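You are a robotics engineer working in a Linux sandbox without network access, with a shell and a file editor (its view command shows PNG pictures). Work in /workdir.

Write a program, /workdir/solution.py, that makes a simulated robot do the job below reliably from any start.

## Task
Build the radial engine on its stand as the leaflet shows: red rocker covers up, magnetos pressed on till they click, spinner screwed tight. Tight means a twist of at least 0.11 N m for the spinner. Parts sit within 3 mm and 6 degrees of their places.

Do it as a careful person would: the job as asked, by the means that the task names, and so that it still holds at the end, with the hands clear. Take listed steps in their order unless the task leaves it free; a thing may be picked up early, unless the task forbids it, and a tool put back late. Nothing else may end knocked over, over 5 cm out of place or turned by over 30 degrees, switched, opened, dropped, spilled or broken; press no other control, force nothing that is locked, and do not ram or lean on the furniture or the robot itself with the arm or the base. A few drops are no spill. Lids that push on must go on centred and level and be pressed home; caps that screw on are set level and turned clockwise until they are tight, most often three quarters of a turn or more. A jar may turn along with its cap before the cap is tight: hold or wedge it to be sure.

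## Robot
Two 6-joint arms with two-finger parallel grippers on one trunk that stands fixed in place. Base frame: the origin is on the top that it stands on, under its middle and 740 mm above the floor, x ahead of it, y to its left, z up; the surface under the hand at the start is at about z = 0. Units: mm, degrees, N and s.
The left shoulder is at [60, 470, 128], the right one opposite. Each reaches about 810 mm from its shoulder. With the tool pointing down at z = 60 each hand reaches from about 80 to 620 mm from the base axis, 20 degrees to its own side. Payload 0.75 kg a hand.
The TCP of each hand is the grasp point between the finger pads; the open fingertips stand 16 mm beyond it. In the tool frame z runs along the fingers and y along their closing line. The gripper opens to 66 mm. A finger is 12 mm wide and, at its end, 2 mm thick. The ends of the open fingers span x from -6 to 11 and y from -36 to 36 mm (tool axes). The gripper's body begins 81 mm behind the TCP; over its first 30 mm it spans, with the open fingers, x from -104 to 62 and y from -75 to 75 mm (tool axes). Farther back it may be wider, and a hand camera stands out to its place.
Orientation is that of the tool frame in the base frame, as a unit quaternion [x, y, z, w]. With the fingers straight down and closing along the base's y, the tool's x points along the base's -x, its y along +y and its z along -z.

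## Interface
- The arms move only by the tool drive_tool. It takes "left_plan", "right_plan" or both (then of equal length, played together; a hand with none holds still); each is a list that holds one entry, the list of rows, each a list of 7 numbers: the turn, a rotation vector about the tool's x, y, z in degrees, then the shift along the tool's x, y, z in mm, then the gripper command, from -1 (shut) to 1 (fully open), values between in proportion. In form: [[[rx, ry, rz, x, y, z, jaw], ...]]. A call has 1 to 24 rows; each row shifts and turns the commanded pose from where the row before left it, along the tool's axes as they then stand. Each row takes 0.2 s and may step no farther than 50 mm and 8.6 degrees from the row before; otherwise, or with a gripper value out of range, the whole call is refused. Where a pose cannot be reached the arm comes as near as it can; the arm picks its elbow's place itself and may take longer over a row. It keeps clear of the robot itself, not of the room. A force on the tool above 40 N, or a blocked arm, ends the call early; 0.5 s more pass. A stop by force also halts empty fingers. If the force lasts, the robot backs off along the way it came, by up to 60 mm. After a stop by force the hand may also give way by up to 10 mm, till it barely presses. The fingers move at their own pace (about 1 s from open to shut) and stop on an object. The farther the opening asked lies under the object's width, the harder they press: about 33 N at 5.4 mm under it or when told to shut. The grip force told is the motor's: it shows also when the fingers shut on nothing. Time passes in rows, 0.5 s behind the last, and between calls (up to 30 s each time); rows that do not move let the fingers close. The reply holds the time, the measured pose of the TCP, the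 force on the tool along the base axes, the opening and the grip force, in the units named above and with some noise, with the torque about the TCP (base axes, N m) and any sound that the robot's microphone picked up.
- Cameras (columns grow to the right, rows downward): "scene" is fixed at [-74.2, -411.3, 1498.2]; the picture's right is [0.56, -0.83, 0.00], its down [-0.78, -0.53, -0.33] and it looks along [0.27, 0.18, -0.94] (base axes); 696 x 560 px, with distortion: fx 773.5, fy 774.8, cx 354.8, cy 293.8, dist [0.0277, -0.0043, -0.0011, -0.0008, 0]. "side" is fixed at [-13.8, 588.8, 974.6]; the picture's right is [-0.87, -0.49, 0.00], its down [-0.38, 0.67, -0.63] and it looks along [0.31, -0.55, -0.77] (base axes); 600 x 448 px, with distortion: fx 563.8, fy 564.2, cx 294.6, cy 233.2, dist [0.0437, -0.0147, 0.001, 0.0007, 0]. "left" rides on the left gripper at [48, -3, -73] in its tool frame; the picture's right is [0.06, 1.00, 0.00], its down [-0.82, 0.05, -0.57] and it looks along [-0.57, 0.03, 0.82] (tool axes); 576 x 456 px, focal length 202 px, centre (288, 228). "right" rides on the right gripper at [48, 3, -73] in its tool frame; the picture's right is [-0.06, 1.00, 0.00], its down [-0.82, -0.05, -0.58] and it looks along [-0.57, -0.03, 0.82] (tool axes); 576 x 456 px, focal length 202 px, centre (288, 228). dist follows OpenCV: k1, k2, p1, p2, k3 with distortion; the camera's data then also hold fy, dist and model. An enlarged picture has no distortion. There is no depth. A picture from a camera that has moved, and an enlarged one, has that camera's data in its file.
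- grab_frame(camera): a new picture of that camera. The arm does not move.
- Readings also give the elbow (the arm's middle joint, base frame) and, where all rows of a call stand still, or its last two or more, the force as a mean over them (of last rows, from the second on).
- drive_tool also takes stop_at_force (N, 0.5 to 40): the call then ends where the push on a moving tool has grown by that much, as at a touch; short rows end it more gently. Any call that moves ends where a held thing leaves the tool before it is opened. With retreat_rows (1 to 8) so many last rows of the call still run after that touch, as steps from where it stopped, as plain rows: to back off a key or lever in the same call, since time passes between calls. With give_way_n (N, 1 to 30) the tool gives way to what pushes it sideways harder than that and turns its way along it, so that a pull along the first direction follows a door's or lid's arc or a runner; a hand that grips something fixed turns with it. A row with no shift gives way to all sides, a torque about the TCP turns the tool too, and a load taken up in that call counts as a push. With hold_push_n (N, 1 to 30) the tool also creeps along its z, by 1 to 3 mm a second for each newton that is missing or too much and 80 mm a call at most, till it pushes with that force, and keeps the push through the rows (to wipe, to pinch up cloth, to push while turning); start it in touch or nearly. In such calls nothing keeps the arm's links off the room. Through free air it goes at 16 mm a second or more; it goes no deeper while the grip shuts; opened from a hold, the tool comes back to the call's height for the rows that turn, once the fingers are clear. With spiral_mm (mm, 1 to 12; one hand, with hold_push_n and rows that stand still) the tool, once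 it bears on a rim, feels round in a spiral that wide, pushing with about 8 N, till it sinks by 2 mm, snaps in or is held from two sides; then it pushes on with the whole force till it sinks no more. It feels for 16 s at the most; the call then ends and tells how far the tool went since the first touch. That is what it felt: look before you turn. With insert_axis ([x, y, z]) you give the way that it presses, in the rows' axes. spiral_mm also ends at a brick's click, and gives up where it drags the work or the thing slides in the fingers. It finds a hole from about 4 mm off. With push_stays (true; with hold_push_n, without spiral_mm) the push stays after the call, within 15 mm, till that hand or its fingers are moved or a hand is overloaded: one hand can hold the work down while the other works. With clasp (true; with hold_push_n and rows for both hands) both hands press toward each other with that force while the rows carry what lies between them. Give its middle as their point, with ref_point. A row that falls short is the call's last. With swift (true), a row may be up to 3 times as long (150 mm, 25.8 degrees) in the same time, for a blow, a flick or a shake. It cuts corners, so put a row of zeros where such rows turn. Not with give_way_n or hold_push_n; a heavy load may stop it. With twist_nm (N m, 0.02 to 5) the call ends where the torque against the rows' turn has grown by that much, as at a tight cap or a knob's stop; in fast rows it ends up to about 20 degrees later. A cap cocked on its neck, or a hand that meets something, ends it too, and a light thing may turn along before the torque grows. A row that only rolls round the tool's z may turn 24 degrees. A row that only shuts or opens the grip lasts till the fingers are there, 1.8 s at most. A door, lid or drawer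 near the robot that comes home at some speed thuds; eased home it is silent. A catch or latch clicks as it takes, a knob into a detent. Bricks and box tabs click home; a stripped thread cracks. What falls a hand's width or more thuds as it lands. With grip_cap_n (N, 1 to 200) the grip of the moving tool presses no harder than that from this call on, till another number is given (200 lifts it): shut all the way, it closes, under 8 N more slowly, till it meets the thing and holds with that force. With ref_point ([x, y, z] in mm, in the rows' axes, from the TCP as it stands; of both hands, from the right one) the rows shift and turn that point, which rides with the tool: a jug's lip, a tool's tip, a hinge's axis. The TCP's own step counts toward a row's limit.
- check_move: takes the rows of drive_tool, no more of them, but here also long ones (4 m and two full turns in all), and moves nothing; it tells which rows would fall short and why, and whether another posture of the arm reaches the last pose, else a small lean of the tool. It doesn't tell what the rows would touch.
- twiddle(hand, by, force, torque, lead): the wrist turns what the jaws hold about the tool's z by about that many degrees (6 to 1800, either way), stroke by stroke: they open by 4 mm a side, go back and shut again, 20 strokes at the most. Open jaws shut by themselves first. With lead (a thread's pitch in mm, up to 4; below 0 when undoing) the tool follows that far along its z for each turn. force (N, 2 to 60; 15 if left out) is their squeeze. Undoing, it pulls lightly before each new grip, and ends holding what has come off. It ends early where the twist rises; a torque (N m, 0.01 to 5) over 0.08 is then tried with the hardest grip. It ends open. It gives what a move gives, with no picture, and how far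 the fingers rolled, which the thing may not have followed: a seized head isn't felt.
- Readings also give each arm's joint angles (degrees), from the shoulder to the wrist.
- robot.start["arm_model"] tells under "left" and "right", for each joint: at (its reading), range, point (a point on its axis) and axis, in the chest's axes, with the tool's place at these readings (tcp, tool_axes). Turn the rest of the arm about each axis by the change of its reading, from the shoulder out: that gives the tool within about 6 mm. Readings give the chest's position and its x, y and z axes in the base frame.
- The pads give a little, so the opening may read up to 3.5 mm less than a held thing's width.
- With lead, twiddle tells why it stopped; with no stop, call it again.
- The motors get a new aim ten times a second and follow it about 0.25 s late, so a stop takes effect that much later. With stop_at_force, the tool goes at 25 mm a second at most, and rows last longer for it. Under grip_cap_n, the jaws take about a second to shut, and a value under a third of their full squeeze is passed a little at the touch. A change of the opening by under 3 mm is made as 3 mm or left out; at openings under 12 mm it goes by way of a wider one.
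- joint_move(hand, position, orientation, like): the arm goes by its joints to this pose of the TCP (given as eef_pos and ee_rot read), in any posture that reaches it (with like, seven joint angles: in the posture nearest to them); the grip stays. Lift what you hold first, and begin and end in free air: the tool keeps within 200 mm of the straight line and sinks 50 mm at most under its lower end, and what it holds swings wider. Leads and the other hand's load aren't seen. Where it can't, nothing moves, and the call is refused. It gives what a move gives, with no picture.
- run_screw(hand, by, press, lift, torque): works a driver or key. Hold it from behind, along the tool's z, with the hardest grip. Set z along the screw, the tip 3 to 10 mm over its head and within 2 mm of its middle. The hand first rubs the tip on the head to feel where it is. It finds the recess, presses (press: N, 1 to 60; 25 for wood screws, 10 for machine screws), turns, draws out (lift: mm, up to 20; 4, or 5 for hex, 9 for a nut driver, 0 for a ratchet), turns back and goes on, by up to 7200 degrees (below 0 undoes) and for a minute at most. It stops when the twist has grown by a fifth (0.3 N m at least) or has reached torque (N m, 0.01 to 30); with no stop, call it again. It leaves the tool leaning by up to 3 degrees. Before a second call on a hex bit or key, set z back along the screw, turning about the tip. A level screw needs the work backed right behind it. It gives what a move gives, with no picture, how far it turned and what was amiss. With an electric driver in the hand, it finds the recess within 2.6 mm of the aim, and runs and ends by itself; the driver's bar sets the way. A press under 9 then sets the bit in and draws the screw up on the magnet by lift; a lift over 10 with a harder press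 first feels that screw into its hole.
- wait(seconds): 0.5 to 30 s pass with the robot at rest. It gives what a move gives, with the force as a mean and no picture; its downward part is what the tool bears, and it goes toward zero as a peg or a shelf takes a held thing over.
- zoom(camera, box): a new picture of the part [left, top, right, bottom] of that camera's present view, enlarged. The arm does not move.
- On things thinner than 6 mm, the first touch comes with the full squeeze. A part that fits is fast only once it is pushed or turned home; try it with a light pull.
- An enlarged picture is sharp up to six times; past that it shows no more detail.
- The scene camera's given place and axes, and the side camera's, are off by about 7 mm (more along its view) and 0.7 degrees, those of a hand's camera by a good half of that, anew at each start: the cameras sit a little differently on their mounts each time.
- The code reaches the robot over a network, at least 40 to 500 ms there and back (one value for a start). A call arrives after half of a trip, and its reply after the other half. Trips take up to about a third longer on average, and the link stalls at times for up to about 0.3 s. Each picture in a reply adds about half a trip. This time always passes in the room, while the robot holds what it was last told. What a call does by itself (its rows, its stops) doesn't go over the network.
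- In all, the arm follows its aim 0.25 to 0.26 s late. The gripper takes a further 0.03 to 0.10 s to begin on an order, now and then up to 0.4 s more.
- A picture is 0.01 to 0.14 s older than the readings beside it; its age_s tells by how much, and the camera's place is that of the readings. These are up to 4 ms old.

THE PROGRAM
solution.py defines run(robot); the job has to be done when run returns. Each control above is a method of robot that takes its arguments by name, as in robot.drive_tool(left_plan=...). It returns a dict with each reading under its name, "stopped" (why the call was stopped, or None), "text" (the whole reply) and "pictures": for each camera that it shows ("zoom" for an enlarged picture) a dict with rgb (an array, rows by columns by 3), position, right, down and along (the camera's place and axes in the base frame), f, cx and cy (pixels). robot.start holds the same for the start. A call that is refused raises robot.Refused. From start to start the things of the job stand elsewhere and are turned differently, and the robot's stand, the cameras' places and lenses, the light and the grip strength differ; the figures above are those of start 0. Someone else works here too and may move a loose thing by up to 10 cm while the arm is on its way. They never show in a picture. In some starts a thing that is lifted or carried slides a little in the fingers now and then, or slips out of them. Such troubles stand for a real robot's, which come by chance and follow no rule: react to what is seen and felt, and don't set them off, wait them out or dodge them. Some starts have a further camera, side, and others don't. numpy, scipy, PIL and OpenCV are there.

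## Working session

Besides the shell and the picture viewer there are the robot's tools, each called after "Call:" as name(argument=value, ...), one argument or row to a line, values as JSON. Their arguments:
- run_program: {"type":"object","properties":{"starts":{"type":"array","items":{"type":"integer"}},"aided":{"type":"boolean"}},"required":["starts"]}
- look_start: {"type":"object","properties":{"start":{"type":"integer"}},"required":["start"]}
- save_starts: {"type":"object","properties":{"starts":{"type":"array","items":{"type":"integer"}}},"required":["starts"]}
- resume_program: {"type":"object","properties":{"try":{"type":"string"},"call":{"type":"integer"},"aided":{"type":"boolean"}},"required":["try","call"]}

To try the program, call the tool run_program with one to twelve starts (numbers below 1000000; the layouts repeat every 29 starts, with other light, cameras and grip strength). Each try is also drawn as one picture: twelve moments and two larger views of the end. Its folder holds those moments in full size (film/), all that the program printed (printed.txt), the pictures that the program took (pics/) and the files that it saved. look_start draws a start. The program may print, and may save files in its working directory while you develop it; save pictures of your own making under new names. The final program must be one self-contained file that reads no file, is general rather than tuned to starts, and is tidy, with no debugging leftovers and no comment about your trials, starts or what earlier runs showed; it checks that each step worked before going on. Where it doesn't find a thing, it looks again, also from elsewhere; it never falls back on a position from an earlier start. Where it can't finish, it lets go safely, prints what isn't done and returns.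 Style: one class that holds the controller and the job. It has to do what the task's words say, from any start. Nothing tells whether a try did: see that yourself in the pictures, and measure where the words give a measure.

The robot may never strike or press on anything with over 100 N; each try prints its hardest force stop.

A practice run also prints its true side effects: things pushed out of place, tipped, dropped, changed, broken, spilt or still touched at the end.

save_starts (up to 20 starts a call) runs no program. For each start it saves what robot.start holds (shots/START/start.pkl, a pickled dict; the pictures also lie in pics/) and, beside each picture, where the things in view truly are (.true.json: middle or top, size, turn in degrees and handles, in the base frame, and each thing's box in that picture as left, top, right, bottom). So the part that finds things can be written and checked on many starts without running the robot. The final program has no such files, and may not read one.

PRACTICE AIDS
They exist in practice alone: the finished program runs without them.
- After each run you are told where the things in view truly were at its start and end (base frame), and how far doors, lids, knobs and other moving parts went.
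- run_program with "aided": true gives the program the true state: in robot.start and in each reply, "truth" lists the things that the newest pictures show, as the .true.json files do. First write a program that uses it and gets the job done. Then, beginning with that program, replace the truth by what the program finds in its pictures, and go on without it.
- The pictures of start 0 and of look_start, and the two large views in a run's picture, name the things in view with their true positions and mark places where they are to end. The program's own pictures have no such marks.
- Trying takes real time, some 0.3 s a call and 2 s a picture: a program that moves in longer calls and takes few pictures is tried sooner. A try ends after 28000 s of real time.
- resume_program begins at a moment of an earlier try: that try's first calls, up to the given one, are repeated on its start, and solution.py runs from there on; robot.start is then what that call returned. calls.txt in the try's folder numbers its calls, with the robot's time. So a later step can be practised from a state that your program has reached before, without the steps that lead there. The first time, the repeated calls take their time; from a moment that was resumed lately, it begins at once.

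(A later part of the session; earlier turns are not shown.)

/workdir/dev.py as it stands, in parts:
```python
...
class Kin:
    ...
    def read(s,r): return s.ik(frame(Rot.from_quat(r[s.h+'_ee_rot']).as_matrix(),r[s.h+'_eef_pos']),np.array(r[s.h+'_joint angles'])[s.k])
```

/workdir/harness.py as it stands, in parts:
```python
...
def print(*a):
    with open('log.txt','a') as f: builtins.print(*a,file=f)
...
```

```bash
cd /workdir; awk 'length>120{print FILENAME":"FNR": "$0}' src/*.py; python - <<'E'
import ast,re,collections
s=open('engine.py').read();t=ast.parse(s)
names=collections.Counter(re.findall(r'[A-Za-z_]\w*',s))
print('once:',[n for n in names if names[n]==1 and any(isinstance(x,(ast.FunctionDef,)) and x.name==n or isinstance(x,ast.Name) and x.id==n and isinstance(x.ctx,ast.Store) or isinstance(x,ast.arg) and x.arg==n or isinstance(x,ast.Attribute) and x.attr==n and isinstance(x.ctx,ast.Store) for x in ast.walk(t))])
for f in ast.walk(t):
    if isinstance(f,ast.FunctionDef):
        st={x.id for x in ast.walk(f) if isinstance(x,ast.Name) and isinstance(x.ctx,ast.Store)}|{a.arg for a in f.args.args};ld={x.id for x in ast.walk(f) if isinstance(x,ast.Name) and isinstance(x.ctx,ast.Load)}
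        if st-ld-{'_'}: print(f.name,st-ld-{'_'})
kw={k.arg for c in ast.walk(t) if isinstance(c,ast.Call) and getattr(c.func,'id','')=='Record' for k in c.keywords if k.arg};at={x.attr for x in ast.walk(t) if isinstance(x,ast.Attribute) and isinstance(x.ctx,ast.Load)};print('fields unused',kw-at)
E
```

```text
src/b_shapes.py:121:         return moved(shift(x, 0, 8) @ turn("x", pitch), lathe([(1, 0)], 0, 24)[:, [2, 0, 1]] * [0, half_chord, half_thickness])
src/b_shapes.py:131:     return [(lathe([(15, 1.5), (15, 12.7), (14.45, 17), (13.2, 22), (10.35, 27), (6.3, 31), (2.5, 33.4), (0.2, 34)]), 0)]
src/b_shapes.py:166:     return Record(solids=solids, faces=faces, cloud=cloud, centres=centres, corners=np.vstack([corners for corners, _ in solids]),
src/c_vision.py:58:     differ = (label[0, :, 0] != label[1, :, 0]) | ((normal[0] * normal[1]).sum(1) < 0.9) | (np.ptp(far, axis=0) > 3 * slack)
src/c_vision.py:85:         profile = profile + cv2.remap(maps.image, at[..., 0], at[..., 1], cv2.INTER_LINEAR, borderMode=cv2.BORDER_REPLICATE)
src/c_vision.py:92:     return offsets, strength ** 2 / (strength ** 2 + (1.5 * maps.grain) ** 2) * np.sqrt(np.minimum(strength, 0.1) / 0.03)
src/c_vision.py:123:     directed = np.pad([cv2.GaussianBlur(m, (0, 0), 1.0) for m in edge_maps(picture).directed], ((0, 0), (pad, pad), (pad, pad)))
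src/c_vision.py:136:             total = sum(directed[k, y:y + 2 * reach + 1, x:x + 2 * reach + 1] for k, (x, y) in zip(direction_bins(normals), corner))
src/c_vision.py:145:         if len(guesses) < count and all(np.std(gains @ (guess - other)) > 3 or np.abs(centre_gain @ (guess - other)).max() > 6
src/c_w_finder.py:33:         view[seen] = np.log(cv2.remap(smooth, pixels, None, cv2.INTER_LINEAR, borderMode=cv2.BORDER_REPLICATE) + 8)[seen]
src/d_kinds.py:31:     "cylinder": kind(cylinder_solids, 0.003, 27, [(hold((-4, 0, 13 if roll else 11), yaw, tilt, roll), cost) for yaw, tilt, roll, cost in (
src/d_kinds.py:35:     "magneto": kind(magneto_solids, 0.004, 16, upright_holds(15) + [(grip, cost + 1) for grip, cost in upright_holds(25)]),
src/d_kinds.py:46:     "stand": [("black", circles([54], 8, 16)), ("grey black", circles([12, 26], 40)), ("not black", circles([96], 0, 12)),
src/d_kinds.py:51:                  ("not red black", block([-20, 0, 20], [-24, 24], [12])), ("not red", block([-20, -10, 0, 40], [-7.5, 7.5], [28]))],
src/d_kinds.py:52:     "propeller": [("brown", block(range(-84, 85, 8), [0], [12])), ("not brown", block(range(-80, 81, 20), [-24, 24], [12])),
src/e_core.py:43:                      lag=np.c_[np.zeros(6), FRICTION], lag_doubt=np.array([np.diag([0.3, 0.25 * f]) ** 2 for f in FRICTION]),
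src/e_core.py:75:         pose = frame(Rotation.from_quat(self.reply[arm.name + "_ee_rot"]).as_matrix(), self.reply[arm.name + "_eef_pos"])
src/e_core.py:81:         """Joint angles, elbow up or near seed, that truly bring the tool to goal; None if there are none within the limits,
src/e_core.py:125:         return (self.pose(part.bearer, state) if part.bearer is self.stand else self.tool_pose(part.bearer, state=state)) @ own
src/e_core.py:128:         part = Record(kind=kind, traits=KINDS[kind], shape=self.shapes[kind], slots=self.new_slots(covariance), bearer=None,
src/e_core.py:205:         others = [part for part in self.parts if part is not first and (self.stand_found or part.bearer is not self.stand)]
src/e_core.py:252:             self.absorb(seen_at, slots, seen_at(self.state) @ twist(fit.twist), fit.rest, fit.doubt + spread(0.3, 0.3, 0.2, 0.2))
src/e_core.py:286:         """Tells the arm outright the pose that the rows are reckoned from; a push or a shortfall leaves that uncertain."""
src/e_core.py:297:         return [frame(pose[:3, :3], place) for pose, place in zip(poses, np.linspace(poses[0][:3, 3], poses[-1][:3, 3], count + 1))]
src/e_core.py:302:         rows = max(np.linalg.norm(steps[:, :3], axis=1).max() / pace, np.degrees(np.linalg.norm(steps[:, 3:], axis=1).max()) / 7.5)
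src/e_core.py:310:             aimed = np.clip(target + arm.lag[:, 0] + ways * arm.lag[:, 1], arm.limits[:, 0] + 0.5, arm.limits[:, 1] - 0.5)
src/e_core.py:331:             near = np.abs(untwist(inverse(self.tool_pose(arm, targets[-1])) @ goal) / [60, 60, 60, 0.2, 0.2, 0.2]).max() < 1
src/e_core.py:338:         """The shift that a point riding with the tool lacks of where goal would have it, and the turn that is lacking."""
src/e_core.py:340:         return np.r_[moved(goal, point) - moved(pose, point), Rotation.from_matrix(goal[:3, :3] @ pose[:3, :3].T).as_rotvec()]
src/e_core.py:343:         """Shifts a point riding with the tool, and turns the tool, a little. A joint turns back only where that is worth it."""
src/e_core.py:355:         within slack. False where it is blocked: there the aim has run ahead by push mm, and more than friction resists."""
src/f_plan.py:18:         """Grows as the hand comes near other things or stands out beyond the place of work; infinite where it would hit."""
src/f_plan.py:32:         """Near the robot's feet, asks it how much nearer and lower than this the hand could come. Infinite if hardly at all."""
src/f_plan.py:46:         alike = sum(np.exp(-((untwist(inverse(other) @ tool) / [40, 40, 40, 0.35, 0.35, 0.35]) ** 2).sum()) for other in self.tried)
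src/f_plan.py:50:         """The cost and the angle of the best way to turn a hold about the upright axis of a place, if it is under the limit."""
src/f_plan.py:62:             solids = [(corners, ConvexHull(corners).equations) for corners in hand_solids(min(66, part.traits.width + spare))]
src/f_plan.py:90:         """A pose over this one that clears the level; nearer to the shoulder, farther or turned where the arm needs that."""
src/f_plan.py:171:         """Finds the stand by its colours or, if it was moved during the work, with all that it bears round its last place.
src/f_plan.py:183:                     self.stand_found = all(self.look_at_stand(*view) for view in ((0, 0, 45), (70, 0, 30), (-40, 15, 25)))
src/f_plan.py:191:         above = shift(*self.pose(self.stand)[:2, 3], SHAFT_TOP + clearance + 16) @ turn("z", yaw) @ turn("y", -tilt) @ DOWN
src/f_plan.py:212:         """Looks from these places for the parts whose place is not known. They may lie so much off the level of the mats."""
src/f_plan.py:224:         """Searches till no part is missing: round where one was lost, all over the table, and once more from other sides."""
src/f_plan.py:226:         searches = [([(right, ahead, y + aside, 0) for ahead, aside in ((235, 120), (400, 60), (400, -240), (235, -240))],
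src/g_job.py:54:         self.put(part, None, shift(*pose[:2, 3], spot[2, 3]) @ turn("z", heading(pose)), self.play(part, 5, 0.3, 0.2, 4))
src/g_job.py:75:                 second = first and self.gaps(part, first.seat.pose).min() > 10 and self.plan(self.right, part, first.seat.pose, seat)
src/g_job.py:93:         """Gets a part into the right hand, laying it elsewhere first if that makes it much easier. Returns the plan for it."""
src/g_job.py:124:         """How far the held part has shifted at the pads, and pitched between them, since it had that pose in the tool."""
src/g_job.py:131:         return self.lower(arm, goal, moved(self.own_pose(part), seat.point), height, stride, 0.5 if aside is None else 0, push)
src/g_job.py:141:                 self.steer(arm, self.miss(arm, self.over_seat(part, seat, (*aside, 0)), point) * [0.8, 0.8, 0, 0, 0, 0], point)
src/g_job.py:161:         """Takes any other part down to its seat. Where it catches, it eases off and tries more to one side, then the other."""
src/g_job.py:228:         """Rolls the wrist clockwise, slowly where the twist rises, as far as it goes. True once the spinner is tight."""
src/g_job.py:250:             self.lower(arm, shift(*centre) @ turn("z", heading(self.tool_pose(arm)) + 180) @ part.traits.holds[0][0], PAD, 0, 4)
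src/g_job.py:273:         yield "magneto", [seat_on(stand, turn("z", angle) @ shift(DOWEL_RADIUS, 0, 81), gate(12), push=12) for angle in DOWELS]
src/g_job.py:331:         self.area = Record(front=places[:, 0].max() + 25, right=min(places[:, 1].min() - 15, self.right.pivots[0][1] - 125))
once: ['__init__']
forward {'self'}
play {'self'}
sensitivity {'self'}
rows {'self'}
fields unused set()
```

```bash
cd /workdir && ls && wc -l src/*.py engine.py && awk 'length>120{print FILENAME":"FNR": "length}' src/*.py | wc -l
```

```text
__pycache__
ba.py
bl.py
cs.py
dev.py
dev_full.py
ed.py
engine.py
fits
ft.py
geo.py
harness.py
log.sh
mk.sh
models.py
mont.py
mv.py
mv2.py
off.py
offl.py
pics
pl.py
plot.py
runs
sf.py
shots
showlog.py
solution.py
src
start0
stats.py
sub.py
t1.py
t10.py
t11.py
t12.py
t13.py
t14.py
t15.py
t16.py
t17.py
t18.py
t19.py
t2.py
t20.py
t21.py
t22.py
t23.py
t24.py
t25.py
t26.py
t27.py
t28.py
t3.py
t4.py
t5.py
t6.py
t7.py
t8.py
t9.py
v
views.py
    81 src/a_geometry.py
   171 src/b_shapes.py
   189 src/c_vision.py
    66 src/c_w_finder.py
    90 src/d_kinds.py
   386 src/e_core.py
   246 src/f_plan.py
   355 src/g_job.py
  1584 engine.py
  3168 total
54
```

```bash
cd /workdir && cat src/a_geometry.py src/b_shapes.py
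```

```text
"""Builds the model radial engine on its stand, in the order of its leaflet.

The parts are found by their colours, then measured by fitting the edges of their shapes to pictures
of the hand cameras. One Kalman filter holds the places of all parts together with the errors of the
arms and of their cameras, so that every picture also calibrates the arm that took it.
Poses are 4 x 4 matrices in mm; angles are in degrees, except in six-number twists (radians).
"""
import contextlib
import functools
import itertools
from types import SimpleNamespace as Record

import cv2
import numpy as np
from scipy.ndimage import median_filter
from scipy.spatial import ConvexHull, KDTree
from scipy.spatial.transform import Rotation


# ---------------------------------------------------------------- poses

def frame(axes, origin=(0, 0, 0)):
    pose = np.eye(4)
    pose[:3, :3], pose[:3, 3] = axes, origin
    return pose


def shift(x=0.0, y=0.0, z=0.0):
    return frame(np.eye(3), (x, y, z))


def twist(six):
    return frame(cv2.Rodrigues(np.array(six[3:], float))[0], six[:3])


def untwist(pose):
    return np.r_[pose[:3, 3], Rotation.from_matrix(pose[:3, :3]).as_rotvec()]


def turn(axis, degrees):
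    six = np.zeros(6)
    six[3 + "xyz".index(axis)] = np.radians(degrees)
    return twist(six)


def inverse(pose):
    return frame(pose[:3, :3].T, -pose[:3, :3].T @ pose[:3, 3])


def moved(pose, points):
    return np.asarray(points, float) @ pose[:3, :3].T + pose[:3, 3]


def heading(pose):
    return np.degrees(np.arctan2(pose[1, 0], pose[0, 0]))


def lean(pose):
    return np.degrees(np.arccos(np.clip(pose[2, 2], -1, 1)))


def wrapped(degrees, period=360.0):
    return (degrees + period / 2) % period - period / 2


def squared_up(axes):
    u, _, v = np.linalg.svd(np.array(axes, float).T)
    return u @ v


def spread(across, along, tilt, spin):
    """Covariance of a twist from standard deviations in mm and degrees."""
    return np.diag(np.r_[across, across, along, np.radians([tilt, tilt, spin])] ** 2)


def carried_over(pose, covariance):
    """A twist's covariance, given in the axes pose, in the axes that pose is given in."""
    axes = pose[:3, :3]
    adjoint = np.block([[axes, np.cross(pose[:3, 3], axes.T).T], [np.zeros((3, 3)), axes]])
    return adjoint @ covariance @ adjoint.T


# ---------------------------------------------------------------- shapes
# A shape is a list of convex solids, each (corners, tone). Solids of different tone show an edge
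# where they meet. PLAIN solids hide what lies behind them, but their own edges are not used.

PLAIN, BORE = -1, 9
SEVENTH = 360 / 7
NOTCHES = [90 + k * SEVENTH for k in range(7)]
DOWELS = [-90 - SEVENTH, -90 + SEVENTH]
PINS = [90, 210, 330]
DOWEL_RADIUS, PIN_RADIUS = 39.0, 17.8
SHAFT_TOP, DOWEL_TOP, WALL_TOP, MAT_TOP = 150.0, 93.0, 70.0, 8.0


def lathe(profile, x=0.0, sides=32):
    angles = np.arange(sides) * 2 * np.pi / sides
    return np.array([[x + r * np.cos(a), r * np.sin(a), z] for r, z in profile for a in angles])


def block(xs, ys, zs):
    return np.array([[x, y, z] for x in xs for y in ys for z in zs], float)


def bevelled(xs, ys, zs, bevel):
    spans = np.array([xs, ys, zs], float)
    return np.vstack([block(*(spans + np.outer(1 - kept, [bevel, -bevel]))) for kept in np.eye(3)])


def spun(corners, degrees):
    return moved(turn("z", degrees), corners)


def bore(radius, top, x=0.0):
    return lathe([(radius, top - 0.5), (radius, top + 0.02)], x)


def toothed(root, tip, teeth, height):
    tooth = np.vstack([block([root - 0.2], [-1.05, 1.05], [0, height]), block([tip], [-0.42, 0.42], [0, height])])
    return [(lathe([(root, 0), (root, height)]), 0)] + [(spun(tooth, k * 360 / teeth), 0) for k in range(teeth)]


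def stand_solids():
    half = np.tan(np.pi / 7)
    solids = [(lathe([(62, 0), (62, 12.2), (58, 16.2)], sides=64), 0), (lathe([(24, 16.2), (24, 40.6)]), PLAIN),
              (np.vstack([spun(block([38], [38 * half], [40.6, 46]), a) for a in NOTCHES]), 1),
              (lathe([(4.97, 46), (4.97, 136)]), 2), (lathe([(4.9, 136), (4.9, 148)]), PLAIN),
              (lathe([(4.1, 148), (4.1, SHAFT_TOP)]), 3)]
    for a in NOTCHES:
        sill = [[x, side * x * half, z] for x in (33, 38) for side in (-1, 1) for z in (46, 54)]
        solids.append((spun(sill, a), 1))
        for side in (-1, 1):
            cheek = [[x, side * y, z] for x in (33, 38)
                     for y, z in ((8.25, 54), (x * half, 54), (x * half, WALL_TOP), (9.75, WALL_TOP), (8.25, 68.3))]
            solids.append((spun(cheek, a), 1))
    for a in DOWELS:
        solids.append((spun(lathe([(2.55, WALL_TOP), (2.55, 90.6), (1.2, DOWEL_TOP)], DOWEL_RADIUS, 16), a), 3))
    for a in (45, 135, 225, 315):
        solids.append((spun(block([22, 77.8], [-4.6, 4.6], [25.6, 34.2]), a), 0))
        for back, face, brow in ((54, 58.3, 56.3), (77.8, 73.6, 75.6)):
            lug = [[x, y, z] for y in (-4.6, 4.6)
                   for x, z in ((back, 34.2), (face, 34.2), (face, 41.1), (brow, 43.9), (back, 43.9))]
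            solids.append((spun(lug, a), 0))
    return solids


def ring_solids():
    section = lathe([(7, 0)], 66, 16)[:, [0, 2, 1]] + [0, 0, 7]
    return [(np.vstack([spun(section, a), spun(section, a + 7.5)]), 0) for a in np.arange(0, 360, 7.5)]


def drum_solids():
    return [(lathe([(22, 0.9), (22, 7), (20, 9)], sides=48), 0), (lathe([(11, 9), (11, 22), (10, 23)]), 0),
            (bore(5.35, 23), BORE)]


def cylinder_solids():
    """Its x runs from the foot to the head along the barrel, and is the radius on the engine less 58 mm."""
    def barrel(profile):
        return lathe(profile, sides=24)[:, [2, 0, 1]]

    solids = [(block([29.9, 32.8], [-10.9, 10.9], [-7.8, 7.7]), 0), (block([32.8, 38.4], [-7.9, 7.9], [-7.8, 7.7]), 0),
              (bevelled([38.4, 41.4], [-12.45, 12.45], [-12, 12], 0.8), 0),
              (barrel([(13.5, 41.4), (13.5, 65.6)]), PLAIN), (barrel([(14, 65.6), (14, 78), (7, 84.4)]), PLAIN)]
    rocker = bevelled([72.8, 88.8], [3, 12], [5.9, 16.9], 2)
    rod = np.vstack([barrel([(1.3, 41.4)]) + [0, 4.3, 13.3], barrel([(1.3, 73)]) + [0, 7.6, 14.5]])
    for side in (-1, 1):
        solids += [(rocker * [1, side, 1], 1), (rod * [1, side, 1], PLAIN)]
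    return [(corners + [-58, 0, 14], tone) for corners, tone in solids]


def cover_solids():
    corners = [spun(block([41.45], [0], [0, 8.2]), -90 + k * SEVENTH) for k in (0, 2, 3, 4, 5)]
    plate = np.vstack(corners + [spun(block([34.1], [-10.9, 10.9], [0, 8.2]), a) for a in DOWELS])
    ear = np.vstack([lathe([(9.05, 8.2), (9.05, 12)], DOWEL_RADIUS, 12), block([22], [-9.05, 9.05], [8.2, 12])])
    solids = [(plate, 0), (lathe([(29, 8.2), (29, 18.3), (28.5, 19.2)], sides=48), 0), (bore(5.3, 19.2), BORE)]
    for a in PINS:
        solids.append((spun(lathe([(2.58, 19.2), (2.58, 28.7), (1.2, 31)], PIN_RADIUS, 16), a), 1))
    for a in DOWELS:
        solids += [(spun(ear, a), 0), (spun(bore(2.72, 12, DOWEL_RADIUS), a), BORE)]
    return solids + [(spun(lathe([(1.77, 8.2), (1.77, 10)], 34, 6), a), 1) for a in NOTCHES]


def magneto_solids():
    return [(lathe([(8, 0), (8, 16)]), 0), (lathe([(7, 16), (7, 20)]), PLAIN), (lathe([(8, 20), (8, 30), (5, 33)]), 0)]


def planet_solids():
    return toothed(7.0, 8.05, 16, 12) + [(bore(2.7, 12), BORE)]


def sun_solids():
    return toothed(8.5, 9.52, 19, 12) + [(lathe([(8.03, 12), (8.03, 22)]), 0), (bore(5.3, 22), BORE)]


def nose_solids():
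    return [(lathe([(29, 0), (29, 12), (26.55, 18.2), (16, 32)], sides=48), 0), (bore(5.32, 32), BORE)]


def propeller_solids():
    def section(x, half_chord, half_thickness, pitch):
        return moved(shift(x, 0, 8) @ turn("x", pitch), lathe([(1, 0)], 0, 24)[:, [2, 0, 1]] * [0, half_chord, half_thickness])

    sections = [section(*entry) for entry in ((14, 7.94, 5.64, 27), (24, 8.46, 4.67, 38), (45, 11.55, 1.64, 29),
                                              (72, 12, 1.82, 21.7), (97, 8.5, 1.5, 16), (110, 3, 1, 14))]
    blade = [(np.vstack(sections[k:k + 2]), 0 if k < 3 else PLAIN) for k in range(5)]
    return [(lathe([(15, 1), (15, 15), (14, 16)]), 0), (bore(5.35, 16), BORE)] + [
        (spun(corners, angle), tone) for corners, tone in blade for angle in (0, 180)]


def spinner_solids():
    return [(lathe([(15, 1.5), (15, 12.7), (14.45, 17), (13.2, 22), (10.35, 27), (6.3, 31), (2.5, 33.4), (0.2, 34)]), 0)]


def finger_solids(side):
    """One finger in the tool's axes, with its tip's inner face at y = 0."""
    def bar(outline):
        return np.array([[x, side * y, z] for x, z in outline for y in ((16 - z) * 0.103, 2.3 + (16 - z) * 0.398)])

    base = np.vstack([bar([(-18.9, -32), (18.5, -32)]), block([-20, 30], [5 * side, 30 * side], [-44, -58])])
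    return [(bar([(-1.05, 16), (8.8, 16), (12.5, -2.3), (-7.85, -2.3)]), 0),
            (bar([(2.7, -2.3), (12.5, -2.3), (18.5, -32), (8.5, -32)]), 0),
            (bar([(2.7, -2.3), (-7.85, -2.3), (-18.9, -32), (-10.6, -32)]), 0), (base, PLAIN)]


def make_shape(solids, pitch=0.5):
    """The faces of each solid, and points along its edges with the normals of the two faces that meet there."""
    faces, edges, cloud = [], [], []
    for index, (corners, tone) in enumerate(solids):
        hull = ConvexHull(corners)
        faces.append(hull.equations[np.unique(hull.equations.round(4), axis=0, return_index=True)[1]])
        cloud.append(np.linspace(corners[hull.simplices], corners[hull.simplices[:, [1, 2, 0]]], 30).reshape(-1, 3))
        for face, (corner, neighbours) in enumerate(zip(hull.simplices, hull.neighbors)):
            for k, other in enumerate(neighbours):
                first, second = hull.equations[face, :3], hull.equations[other, :3]
                if tone != PLAIN and other > face and first @ second < 0.99995:
                    edges.append(np.r_[corners[corner[k - 1]], corners[corner[k - 2]], first, second, index])
    edges = np.array(edges)
    lengths = np.linalg.norm(edges[:, 3:6] - edges[:, :3], axis=1)
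    counts = np.maximum(1, np.round(lengths / pitch)).astype(int)
    share = np.concatenate([(np.arange(n) + 0.5) / n for n in counts])[:, None]
    edges, lengths = np.repeat(edges, counts, axis=0), np.repeat(lengths, counts)[:, None]
    centres = np.array([(corners.min(0) + corners.max(0)) / 2 for corners, _ in solids])
    points = edges[:, :3] * (1 - share) + edges[:, 3:6] * share
    cloud = np.vstack(cloud)
    cloud = cloud[np.unique(np.round(cloud / 3) @ [1, 1e3, 1e6], return_index=True)[1]]
    return Record(solids=solids, faces=faces, cloud=cloud, centres=centres, corners=np.vstack([corners for corners, _ in solids]),
                  radii=np.array([np.linalg.norm(s[0] - c, axis=1).max() for s, c in zip(solids, centres)]),
                  points=points, ways=(edges[:, 3:6] - edges[:, :3]) / lengths, first=edges[:, 6:9],
                  second=edges[:, 9:12], owner=edges[:, 12].astype(int), middle=(points.min(0) + points.max(0)) / 2,
                  sharp=(edges[:, 6:9] * edges[:, 9:12]).sum(1) < np.cos(np.radians(28)))
```

```bash
cd /workdir && cat -n src/c_vision.py src/c_w_finder.py src/d_kinds.py | cut -c1-200 | sed 's/^ *//' 
```

```text
1	
2	# ---------------------------------------------------------------- fitting a shape to a picture
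3	# "bodies" is a list of (shape, pose in the camera's axes).
4	
5	def project(picture, points):
6	    return points[..., :2] / points[..., 2:] * picture["f"] + [picture["cx"] - 0.5, picture["cy"] - 0.5]
7	
8	
9	def rays_through(picture, pixels):
10	    rays = np.c_[(pixels - [picture["cx"] - 0.5, picture["cy"] - 0.5]) / picture["f"], np.ones(len(pixels))]
11	    return rays / np.linalg.norm(rays, axis=1)[:, None]
12	
13	
14	def cast(bodies, rays):
15	    """What each ray meets first: its distance, the normal and tone there, and the indices of body and solid."""
16	    hit = Record(far=np.full(len(rays), 1e6), normal=np.zeros((len(rays), 3)), label=np.full((len(rays), 3), -9))
17	    for body, (shape, pose) in enumerate(bodies):
18	        eye, local = inverse(pose)[:3, 3], rays @ pose[:3, :3]
19	        towards = shape.centres - eye
20	        reach = towards @ local.T
21	        near = ((towards ** 2).sum(1) - shape.radii ** 2)[:, None] < reach * np.abs(reach)
22	        near[(towards ** 2).sum(1) < shape.radii ** 2] = True
23	        for solid in np.nonzero(near.any(1))[0]:
24	            which, faces = np.nonzero(near[solid])[0], shape.faces[solid]
25	            slope = local[which] @ faces[:, :3].T + 1e-12
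26	            crossing = -(faces[:, :3] @ eye + faces[:, 3]) / slope
27	            entries = np.where(slope < 0, crossing, -1e9)
28	            entry, leave = entries.max(1), np.where(slope > 0, crossing, 1e9).min(1)
29	            met = (entry < leave) & (entry > 0) & (entry < hit.far[which])
30	            hit.far[which[met]] = entry[met]
31	            hit.normal[which[met]] = faces[entries[met].argmax(1), :3] @ pose[:3, :3].T
32	            hit.label[which[met]] = shape.solids[solid][1], body, solid
33	    return hit
34	
35	
36	def projected_edges(picture, shape, pose, which):
37	    """Pixels and unit normals of some edge points, and how far a unit step along each edge goes in the picture."""
38	    points = moved(pose, shape.points[which])
39	    pixels = project(picture, points)
40	    along = (project(picture, points + 0.01 * shape.ways[which] @ pose[:3, :3].T) - pixels) * 100
41	    size = np.linalg.norm(along, axis=1) + 1e-9
42	    return pixels, along[:, ::-1] * [-1, 1] / size[:, None], size * points[:, 2] / picture["f"]
43	
44	
45	def visible_edges(picture, bodies, pitch=4):
46	    """Indices of the first body's edge points that should show as edges, about one in each pitch of pixels."""
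47	    shape, pose = bodies[0]
48	    view = inverse(pose)[:3, 3] - shape.points
49	    first, second = (view * shape.first).sum(1) > 0, (view * shape.second).sum(1) > 0
50	    which = np.nonzero(((first != second) | (shape.sharp & first)) & (moved(pose, shape.points)[:, 2] > 20))[0]
51	    pixels, normals, size = projected_edges(picture, shape, pose, which)
52	    inside = (pixels > 4).all(1) & (pixels < np.array(picture["rgb"].shape[1::-1]) - 5).all(1) & (size > 0.2)
53	    which, pixels, normals = which[inside], pixels[inside], normals[inside]
54	    hit = cast(bodies, rays_through(picture, np.vstack([pixels + 1.2 * normals, pixels - 1.2 * normals])))
55	    far, normal, label = (a.reshape(2, len(which), *a.shape[1:]) for a in (hit.far, hit.normal, hit.label))
56	    distance = np.linalg.norm(view[which], axis=1)
57	    slack = 0.5 + 7 * distance / picture["f"]
58	    differ = (label[0, :, 0] != label[1, :, 0]) | ((normal[0] * normal[1]).sum(1) < 0.9) | (np.ptp(far, axis=0) > 3 * slack)
59	    own = (label[..., 1] == 0) & (label[..., 2] == shape.owner[which])
60	    shows = differ & own.any(0) & (own | (far > distance - slack)).all(0)
61	    cells = np.c_[pixels // pitch, np.round(np.arctan2(normals[:, 1], normals[:, 0]) % np.pi / 0.8)]
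62	    return which[shows][np.unique(cells[shows], axis=0, return_index=True)[1]]
63	
64	
65	def edge_maps(picture):
66	    """The smoothed logarithm of a picture, its grain, and at half size a map of edges for each of 8 directions."""
67	    if "edges" not in picture:
68	        image = cv2.GaussianBlur(np.log(picture["rgb"].astype(np.float32) + 25), (0, 0), 1.0)
69	        small = cv2.resize(image, None, fx=0.5, fy=0.5, interpolation=cv2.INTER_AREA)
70	        gx, gy = cv2.Sobel(small, cv2.CV_32F, 1, 0) / 16, cv2.Sobel(small, cv2.CV_32F, 0, 1) / 16
71	        grain = max(0.006, 3 * float(np.median(np.sqrt((gx * gx + gy * gy).sum(2)))))
72	        power = np.array([np.linalg.norm(gx * np.cos(a) + gy * np.sin(a), axis=2) for a in np.arange(8) * np.pi / 8])
73	        crosswise = np.roll(power, 4, axis=0)
74	        directed = ((power - crosswise) / (power + crosswise + 2 * grain)).astype(np.float32)
75	        picture["edges"] = Record(image=image, grain=grain, directed=directed)
76	    return picture["edges"]
77	
78	
79	def edge_candidates(picture, pixels, normals, reach):
80	    """Offsets and weights of the four strongest edges along each normal."""
81	    maps, steps = edge_maps(picture), np.arange(-reach - 2, reach + 3)
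82	    lines, profile = pixels[:, None] + steps[None, :, None] * normals[:, None], 0
83	    for aside in range(-2, 3):
84	        at = (lines + aside * (normals[:, ::-1] * [1, -1])[:, None]).astype(np.float32)
85	        profile = profile + cv2.remap(maps.image, at[..., 0], at[..., 1], cv2.INTER_LINEAR, borderMode=cv2.BORDER_REPLICATE)
86	    slope = np.linalg.norm(profile[:, 2:] - profile[:, :-2], axis=2) / 10
87	    peaks = np.where((slope[:, 1:-1] >= slope[:, :-2]) & (slope[:, 1:-1] > slope[:, 2:]), slope[:, 1:-1], 0)
88	    best, rows = np.argsort(-peaks, axis=1)[:, :4], np.arange(len(pixels))[:, None]
89	    before, top, after = slope[rows, best], slope[rows, best + 1], slope[rows, best + 2]
90	    offsets = best - reach + np.clip((before - after) / (2 * (before - 2 * top + after) - 1e-9), -0.5, 0.5)
91	    strength = peaks[rows, best]
92	    return offsets, strength ** 2 / (strength ** 2 + (1.5 * maps.grain) ** 2) * np.sqrt(np.minimum(strength, 0.1) / 0.03)
93	
94	
95	def pixel_gains(picture, shape, pose, which, directions):
96	    """How far edge points move along these directions of the picture for each component of the body's twist."""
97	    points = moved(pose, shape.points[which])
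98	    gains = np.c_[directions, -(directions * points[:, :2]).sum(1) / points[:, 2]] * picture["f"] / points[:, 2:]
99	    gains = gains @ pose[:3, :3]
100	    return np.c_[gains, np.cross(shape.points[which], gains)]
101	
102	
103	def direction_bins(normals):
104	    return np.round(np.arctan2(normals[:, 1], normals[:, 0]) * 8 / np.pi).astype(int) % 8
105	
106	
107	def match_score(picture, shape, pose, which):
108	    pixels, normals, _ = projected_edges(picture, shape, pose, which)
109	    directed = edge_maps(picture).directed
110	    x, y = np.round((pixels - 0.5) / 2).astype(int).clip(0, np.array(directed.shape[:0:-1]) - 1).T
111	    return float(directed[direction_bins(normals), y, x].mean())
112	
113	
114	def coarse_guesses(picture, shape, pose, which, prior, count=3):
115	    """Twists worth refining: poses drawn from the prior, each slid over the picture to where it matches best."""
116	    rng = np.random.default_rng(0)
117	    which = rng.permutation(which)[:160]
118	    gains = np.vstack([pixel_gains(picture, shape, pose, which, np.tile(way, (len(which), 1))) for way in np.eye(2)])
119	    centre_gain = gains.reshape(2, -1, 6).mean(1)
120	    centre_spread = centre_gain @ prior @ centre_gain.T + np.eye(2)
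121	    reach = int(np.clip(1.6 * np.sqrt(centre_spread.diagonal().max()), 3, 90))
122	    pad = 2 * reach + 2
123	    directed = np.pad([cv2.GaussianBlur(m, (0, 0), 1.0) for m in edge_maps(picture).directed], ((0, 0), (pad, pad), (pad, pad)))
124	    slides = 2.0 * np.stack(np.meshgrid(*[np.arange(-reach, reach + 1)] * 2), -1)
125	    slide_cost = 0.004 * ((slides @ np.linalg.inv(centre_spread)) * slides).sum(2)
126	    recentre = prior @ centre_gain.T @ np.linalg.inv(centre_spread)
127	    root, weight = np.linalg.cholesky(prior), np.linalg.inv(prior)
128	    found, around = [], np.zeros(6)
129	    for scale, draws in ((0.0, 1), (1.2, 70), (0.6, 35), (0.3, 25)):
130	        for _ in range(draws):
131	            step = scale * root @ rng.standard_normal(6)
132	            guess = around + step - recentre @ centre_gain @ step
133	            pixels, normals, _ = projected_edges(picture, shape, pose @ twist(guess), which)
134	            corner = np.round((pixels - centre_gain @ guess - 0.5) / 2).astype(int) + pad - reach
135	            corner = corner.clip(0, np.array(directed.shape[:0:-1]) - 2 * reach - 1)
136	            total = sum(directed[k, y:y + 2 * reach + 1, x:x + 2 * reach + 1] for k, (x, y) in zip(direction_bins(normals), corner))
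137	            total = total / len(which) - slide_cost
138	            best = np.unravel_index(total.argmax(), total.shape)
139	            guess = guess + recentre @ (slides[best] - centre_gain @ guess)
140	            found.append((total[best] + slide_cost[best] - 0.004 * guess @ weight @ guess, guess))
141	        found.sort(key=lambda entry: -entry[0])
142	        around = found[0][1]
143	    guesses = []
144	    for _, guess in found:
145	        if len(guesses) < count and all(np.std(gains @ (guess - other)) > 3 or np.abs(centre_gain @ (guess - other)).max() > 6
146	                                        for other in guesses):
147	            guesses.append(guess)
148	    return guesses
149	
150	
151	def refine(picture, shape, pose, which, prior, guess, widths):
152	    """Draws the edges onto the picture's. Returns the twist, and what the picture alone would add to it, how surely."""
153	    weight = np.linalg.inv(prior)
154	    for width in widths:
155	        now = pose @ twist(guess)
156	        pixels, normals, _ = projected_edges(picture, shape, now, which)
157	        offsets, strengths = edge_candidates(picture, pixels, normals, int(2.5 * width + 3))
158	        gains, step = pixel_gains(picture, shape, now, which, normals), np.zeros(6)
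159	        for _ in range(5):
160	            votes = strengths * np.exp(-0.5 * ((offsets - (gains @ step)[:, None]) / width) ** 2)
161	            total = votes.sum(1)
162	            trust = total / (total + 0.15) / width ** 2 / max(3, len(which) / 150)
163	            information = gains.T @ (gains * trust[:, None])
164	            pull = gains.T @ (trust * (votes * offsets).sum(1) / (total + 1e-12))
165	            step = np.linalg.solve(information + weight, pull - weight @ guess)
166	        guess = untwist(twist(guess) @ twist(step))
167	    doubt = np.linalg.inv(information + 1e-4 * weight)
168	    return Record(twist=guess, rest=doubt @ (pull - information @ step), doubt=doubt)
169	
170	
171	def fit_shape(picture, bodies, prior):
172	    """Fits the first body, whose twist has the covariance prior. None if too little of it is in view."""
173	    def merit(guess):
174	        return match_score(picture, shape, pose @ twist(guess), which) - 0.004 * guess @ np.linalg.solve(prior, guess)
175	
176	    shape, pose = bodies[0]
177	    which = visible_edges(picture, bodies)
178	    if len(which) < 25:
179	        return None
180	    best = max((refine(picture, shape, pose, which, prior, guess, (4, 3, 2)).twist
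181	                for guess in coarse_guesses(picture, shape, pose, which, prior)), key=merit)
182	    spins = np.linspace(-3, 3, 61) * np.degrees(np.sqrt(prior[5, 5]))
183	    best = max((untwist(twist(best) @ turn("z", spin)) for spin in spins), key=merit)
184	    which = visible_edges(picture, [(shape, pose @ twist(best))] + bodies[1:])
185	    if len(which) < 25:
186	        return None
187	    fit = refine(picture, shape, pose, which, prior, best, (2, 1.5, 1, 1))
188	    fit.score = match_score(picture, shape, pose @ twist(fit.twist), which)
189	    return fit
190	
191	
192	# ---------------------------------------------------------------- finding parts by their colours
193	# Colours are the logarithms of brightness, redness and blueness, less those of the table or mat around.
194	
195	CELL = 2.0
196	GRID = np.stack(np.meshgrid(np.arange(0, 600, CELL), np.arange(-720, 380, CELL), indexing="ij"), -1)
197	CLEAR_ROWS = 190
198	COLOURS = {
199	    "ground": ((0.03, 0, 0), (0.11, 0.04, 0.07)),
200	    "silver": ((-0.25, -0.01, 0.04), (0.15, 0.03, 0.06)),
201	    "grey": ((-0.42, -0.06, 0.1), (0.2, 0.03, 0.06)),
202	    "black": ((-1.2, 0, 0), (0.33, 0.07, 0.1)),
203	    "red": ((-0.55, 0.8, 0), (0.35, 0.27, 0.1)),
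204	    "blue": ((-0.45, -0.26, 0.34), (0.25, 0.07, 0.09)),
205	    "brown": ((-0.64, 0.43, -0.29), (0.25, 0.11, 0.09)),
206	    "gold": ((-0.65, 0.2, -0.7), (0.35, 0.1, 0.3)),
207	}
208	
209	
210	def circles(radii, z, sides=8):
211	    return lathe([(r, z) for r in radii], 0, sides)
212	
213	
214	def top_view(pictures, camera, height):
215	    """The colours that the pictures of one camera show on a level plane; NaN where they show nothing."""
216	    local = moved(inverse(camera), np.dstack([GRID, np.full(GRID.shape[:2], height)]))
217	    view = np.full(local.shape, np.nan, np.float32)
218	    for picture in pictures:
219	        pixels = project(picture, np.dstack([local[..., :2], local[..., 2].clip(1)])).astype(np.float32)
220	        seen = ((pixels >= -0.5) & (pixels <= np.array(picture["rgb"].shape[1::-1]) - 0.5)).all(2)
221	        smooth = cv2.GaussianBlur(picture["rgb"].astype(np.float32), (0, 0), picture["f"] / 400)
222	        view[seen] = np.log(cv2.remap(smooth, pixels, None, cv2.INTER_LINEAR, borderMode=cv2.BORDER_REPLICATE) + 8)[seen]
223	    return view @ np.float32([[1 / 3, 1, 0], [1 / 3, -1, -1], [1 / 3, 0, 1]])
224	
225	
226	def colour_maps(pictures, camera):
227	    """Gives a function that tells, for a height over the mats, how well each cell matches each colour."""
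228	    coarse = top_view(pictures, camera, MAT_TOP)[::6, ::6]
229	    coarse = np.where(np.isnan(coarse), np.nanmedian(coarse, axis=(0, 1)), coarse)
230	    ground = cv2.resize(median_filter(coarse, (19, 19, 1)), GRID.shape[1::-1])
231	
232	    @functools.cache
233	    def at_height(height):
234	        view = top_view(pictures, camera, MAT_TOP + height) - ground
235	        likes = {name: np.exp(-0.5 * (((view - np.float32(mean)) / np.float32(width)) ** 2).sum(2))
236	                 for name, (mean, width) in COLOURS.items()}
237	        return {name: np.nan_to_num(like / (sum(likes.values()) + 0.01)) for name, like in likes.items()}
238	
239	    return at_height
240	
241	
242	def mark_scores(maps, marks, headings):
243	    """For each cell, how well a part's marks show there at the best of these headings, and that heading.
244	    A mark is some points at one height with the colours that they have or, after a "not", do not have."""
245	    def shown(share, points):
246	        cells = np.round(points[:, :2] / CELL).astype(int) + pad
247	        return sum(share[i:i + GRID.shape[0], j:j + GRID.shape[1]] for i, j in cells) / len(cells)
248	
249	    pad, shares = 60, []
250	    for words, points in marks:
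251	        share = sum(maps(points[0, 2])[word] for word in words.split() if word != "not")
252	        shares.append(np.pad(1 - share if words.startswith("not") else share, pad))
253	    scores = np.array([np.prod([shown(share, spun(points, angle)) for share, (_, points) in zip(shares, marks)], axis=0)
254	                       for angle in headings])
255	    return scores.max(0), np.array(headings)[scores.argmax(0)]
256	
257	
258	# ---------------------------------------------------------------- the parts, and how they are held
259	
260	PAD = np.array([3.5, 0, 12])
261	DOWN = turn("y", 180)
262	ROUND = range(0, 360, 15)
263	FAINT = 0.12
264	
265	
266	def hold(point, yaw, tilt, roll=0):
267	    """The tool's pose with its pads at a point. At yaw 0 the camera is on the side of -x, and a tilt lowers it."""
268	    return shift(*point) @ turn("z", yaw) @ turn("y", -tilt) @ turn("x", roll) @ DOWN @ shift(*-PAD)
269	
270	
271	def upright_holds(height, yaws=(0,), tilts=(0, 8, -8, 16, -16, -24, 24, -32)):
272	    return [(hold((0, 0, height), yaw, tilt), abs(tilt) / 10) for yaw in yaws for tilt in tilts]
273	
274	
275	def kind(solids, size_doubt, width=0, holds=(), round_=True, least_score=0.21, geared=False, twirl=0):
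276	    """A kind of part: its width between the fingers, its holds with their costs, and how far it may spin unnoticed."""
277	    return Record(solids=solids, size_doubt=size_doubt, width=width, holds=holds, round=round_, least_score=least_score,
278	                  smooth=round_ and not geared, twirl=twirl)
279	
280	
281	KINDS = {
282	    "stand": kind(stand_solids, 0.001, round_=False, least_score=FAINT),
283	    "ring": kind(ring_solids, 0.002, 14, [(hold((0, side * 66, 8.4), 0, 0, -side * roll), roll / 10)
284	                                          for side in (-1, 1) for roll in (10, 14, 18)]),
285	    "drum": kind(drum_solids, 0.003, 22, upright_holds(19)),
286	    "cylinder": kind(cylinder_solids, 0.003, 27, [(hold((-4, 0, 13 if roll else 11), yaw, tilt, roll), cost) for yaw, tilt, roll, cost in (
287	        (0, -18, 0, 0), (0, -24, 0, 0.3), (0, -32, 0, 2), (180, 8, 0, 1), (180, 14, 0, 1.5),
288	        (0, -18, 15, 3), (0, -18, -15, 3), (180, 8, 15, 3), (180, 8, -15, 3))], False),
289	    "cover": kind(cover_solids, 0.002, 58, upright_holds(15, (90, 270), (0, -8, 8)), False),
290	    "magneto": kind(magneto_solids, 0.004, 16, upright_holds(15) + [(grip, cost + 1) for grip, cost in upright_holds(25)]),
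291	    "planet": kind(planet_solids, 0.004, 15, upright_holds(7), least_score=0.16, geared=True),
292	    "sun": kind(sun_solids, 0.004, 16, upright_holds(18), least_score=0.18, geared=True),
293	    "nose": kind(nose_solids, 0.003, 58, upright_holds(8)),
294	    "propeller": kind(propeller_solids, 0.004, 30, upright_holds(8, (0, 180)), False, twirl=10),
295	    "spinner": kind(spinner_solids, 0.005, 30, [(hold((-PAD[0], 0, 8), 0, 0), 0)]),
296	}
297	
298	
299	# How each kind shows from above. The kinds are sought in this order, the plainest last.
300	MARKS = {
301	    "stand": [("black", circles([54], 8, 16)), ("grey black", circles([12, 26], 40)), ("not black", circles([96], 0, 12)),
302	              ("gold brown", block([-16, -8, 0, 8, 16], [-50], [8]))],
303	    "ring": [("brown", circles([66], 12, 24)), ("not brown", circles([52, 80], 12, 12))],
304	    "drum": [("gold", circles([14, 18], 8)), ("ground silver", circles([34], 8))],
305	    "cylinder": [("red", block([18, 22, 26], [-7.5, 7.5], [28])), ("black", block([-22, -16, -10, -4], [-9, 9], [20])),
306	                 ("not red black", block([-20, 0, 20], [-24, 24], [12])), ("not red", block([-20, -10, 0, 40], [-7.5, 7.5], [28]))],
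307	    "propeller": [("brown", block(range(-84, 85, 8), [0], [12])), ("not brown", block(range(-80, 81, 20), [-24, 24], [12])),
308	                  ("gold", block([-106, -102, 102, 106], [0], [8]))],
309	    "nose": [("blue", circles([12, 20], 16)), ("not blue", circles([42], 12)), ("ground silver", circles([46], 8))],
310	    "cover": [("grey", circles([12, 24, 32], 12)), ("ground silver", circles([58], 8, 12)),
311	              ("grey silver", np.vstack([spun(block([41, 45], [-4, 4], [8]), a) for a in DOWELS])),
312	              ("not grey", np.vstack([spun(block([44], [-4, 4], [8]), a) for a in NOTCHES]))],
313	    "spinner": [("red", circles([3, 7, 10], 16)), ("ground silver", circles([28], 12))],
314	    "sun": [("gold", circles([4, 7], 12)), ("not gold", circles([20], 12)), ("ground", circles([24], 12))],
315	    "magneto": [("black", circles([2, 5], 16)), ("ground", circles([26], 12))],
316	    "planet": [("silver grey", circles([2, 5], 8)), ("not ground", circles([2, 5], 8))]
317	    + [("ground", spun(block([-21, -16, 16, 21], [0], [8]), a)) for a in (0, 45, 90, 135)],
318	}
319	COUNTS = {"cylinder": 7, "magneto": 2, "planet": 3}
320	
321	
322	def gate(top, depth=3.0, aside=(0, 0), push=4.0):
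323	    """A narrow place on the way down to a seat: it begins at the height top, and is passed best with this offset."""
324	    return Record(top=top, passed=top - depth, aside=aside, push=push)
325	
326	
327	def seat_on(base, pose, *gates, spins=ROUND, point=(0, 0, 0), push=4.0, guided=True):
328	    """Where a part belongs, in the axes of base, and by what angles it may lie turned. Its point must be in line.
329	    On a guided seat a shaft or a pin runs through it."""
330	    return Record(base=base, pose=pose, gates=gates, spins=spins, point=np.array(point), push=push, guided=guided)
331	
332	
333	def hand_solids(opening):
334	    """The room that a hand takes up, in the tool's axes: its fingers, its body and its camera."""
335	    fingers = [corners + [0, side * opening / 2, 0] for side in (-1, 1) for corners, _ in finger_solids(side)]
336	    camera = moved(shift(48, 0, -73) @ turn("y", -35), block([-22, 22], [-25, 25], [-30, 2]))
337	    return fingers + [block([-104, 62], [-75, 75], [-81, -200]), block([-30, 30], [-30, 30], [-75, -81]), camera]
338	
339	
340	def distance(arm, pose):
341	    return np.linalg.norm(pose[:2, 3] - arm.pivots[0][:2])
342	
343	
344	class Stuck(Exception):
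345	    """A step cannot be finished."""
```

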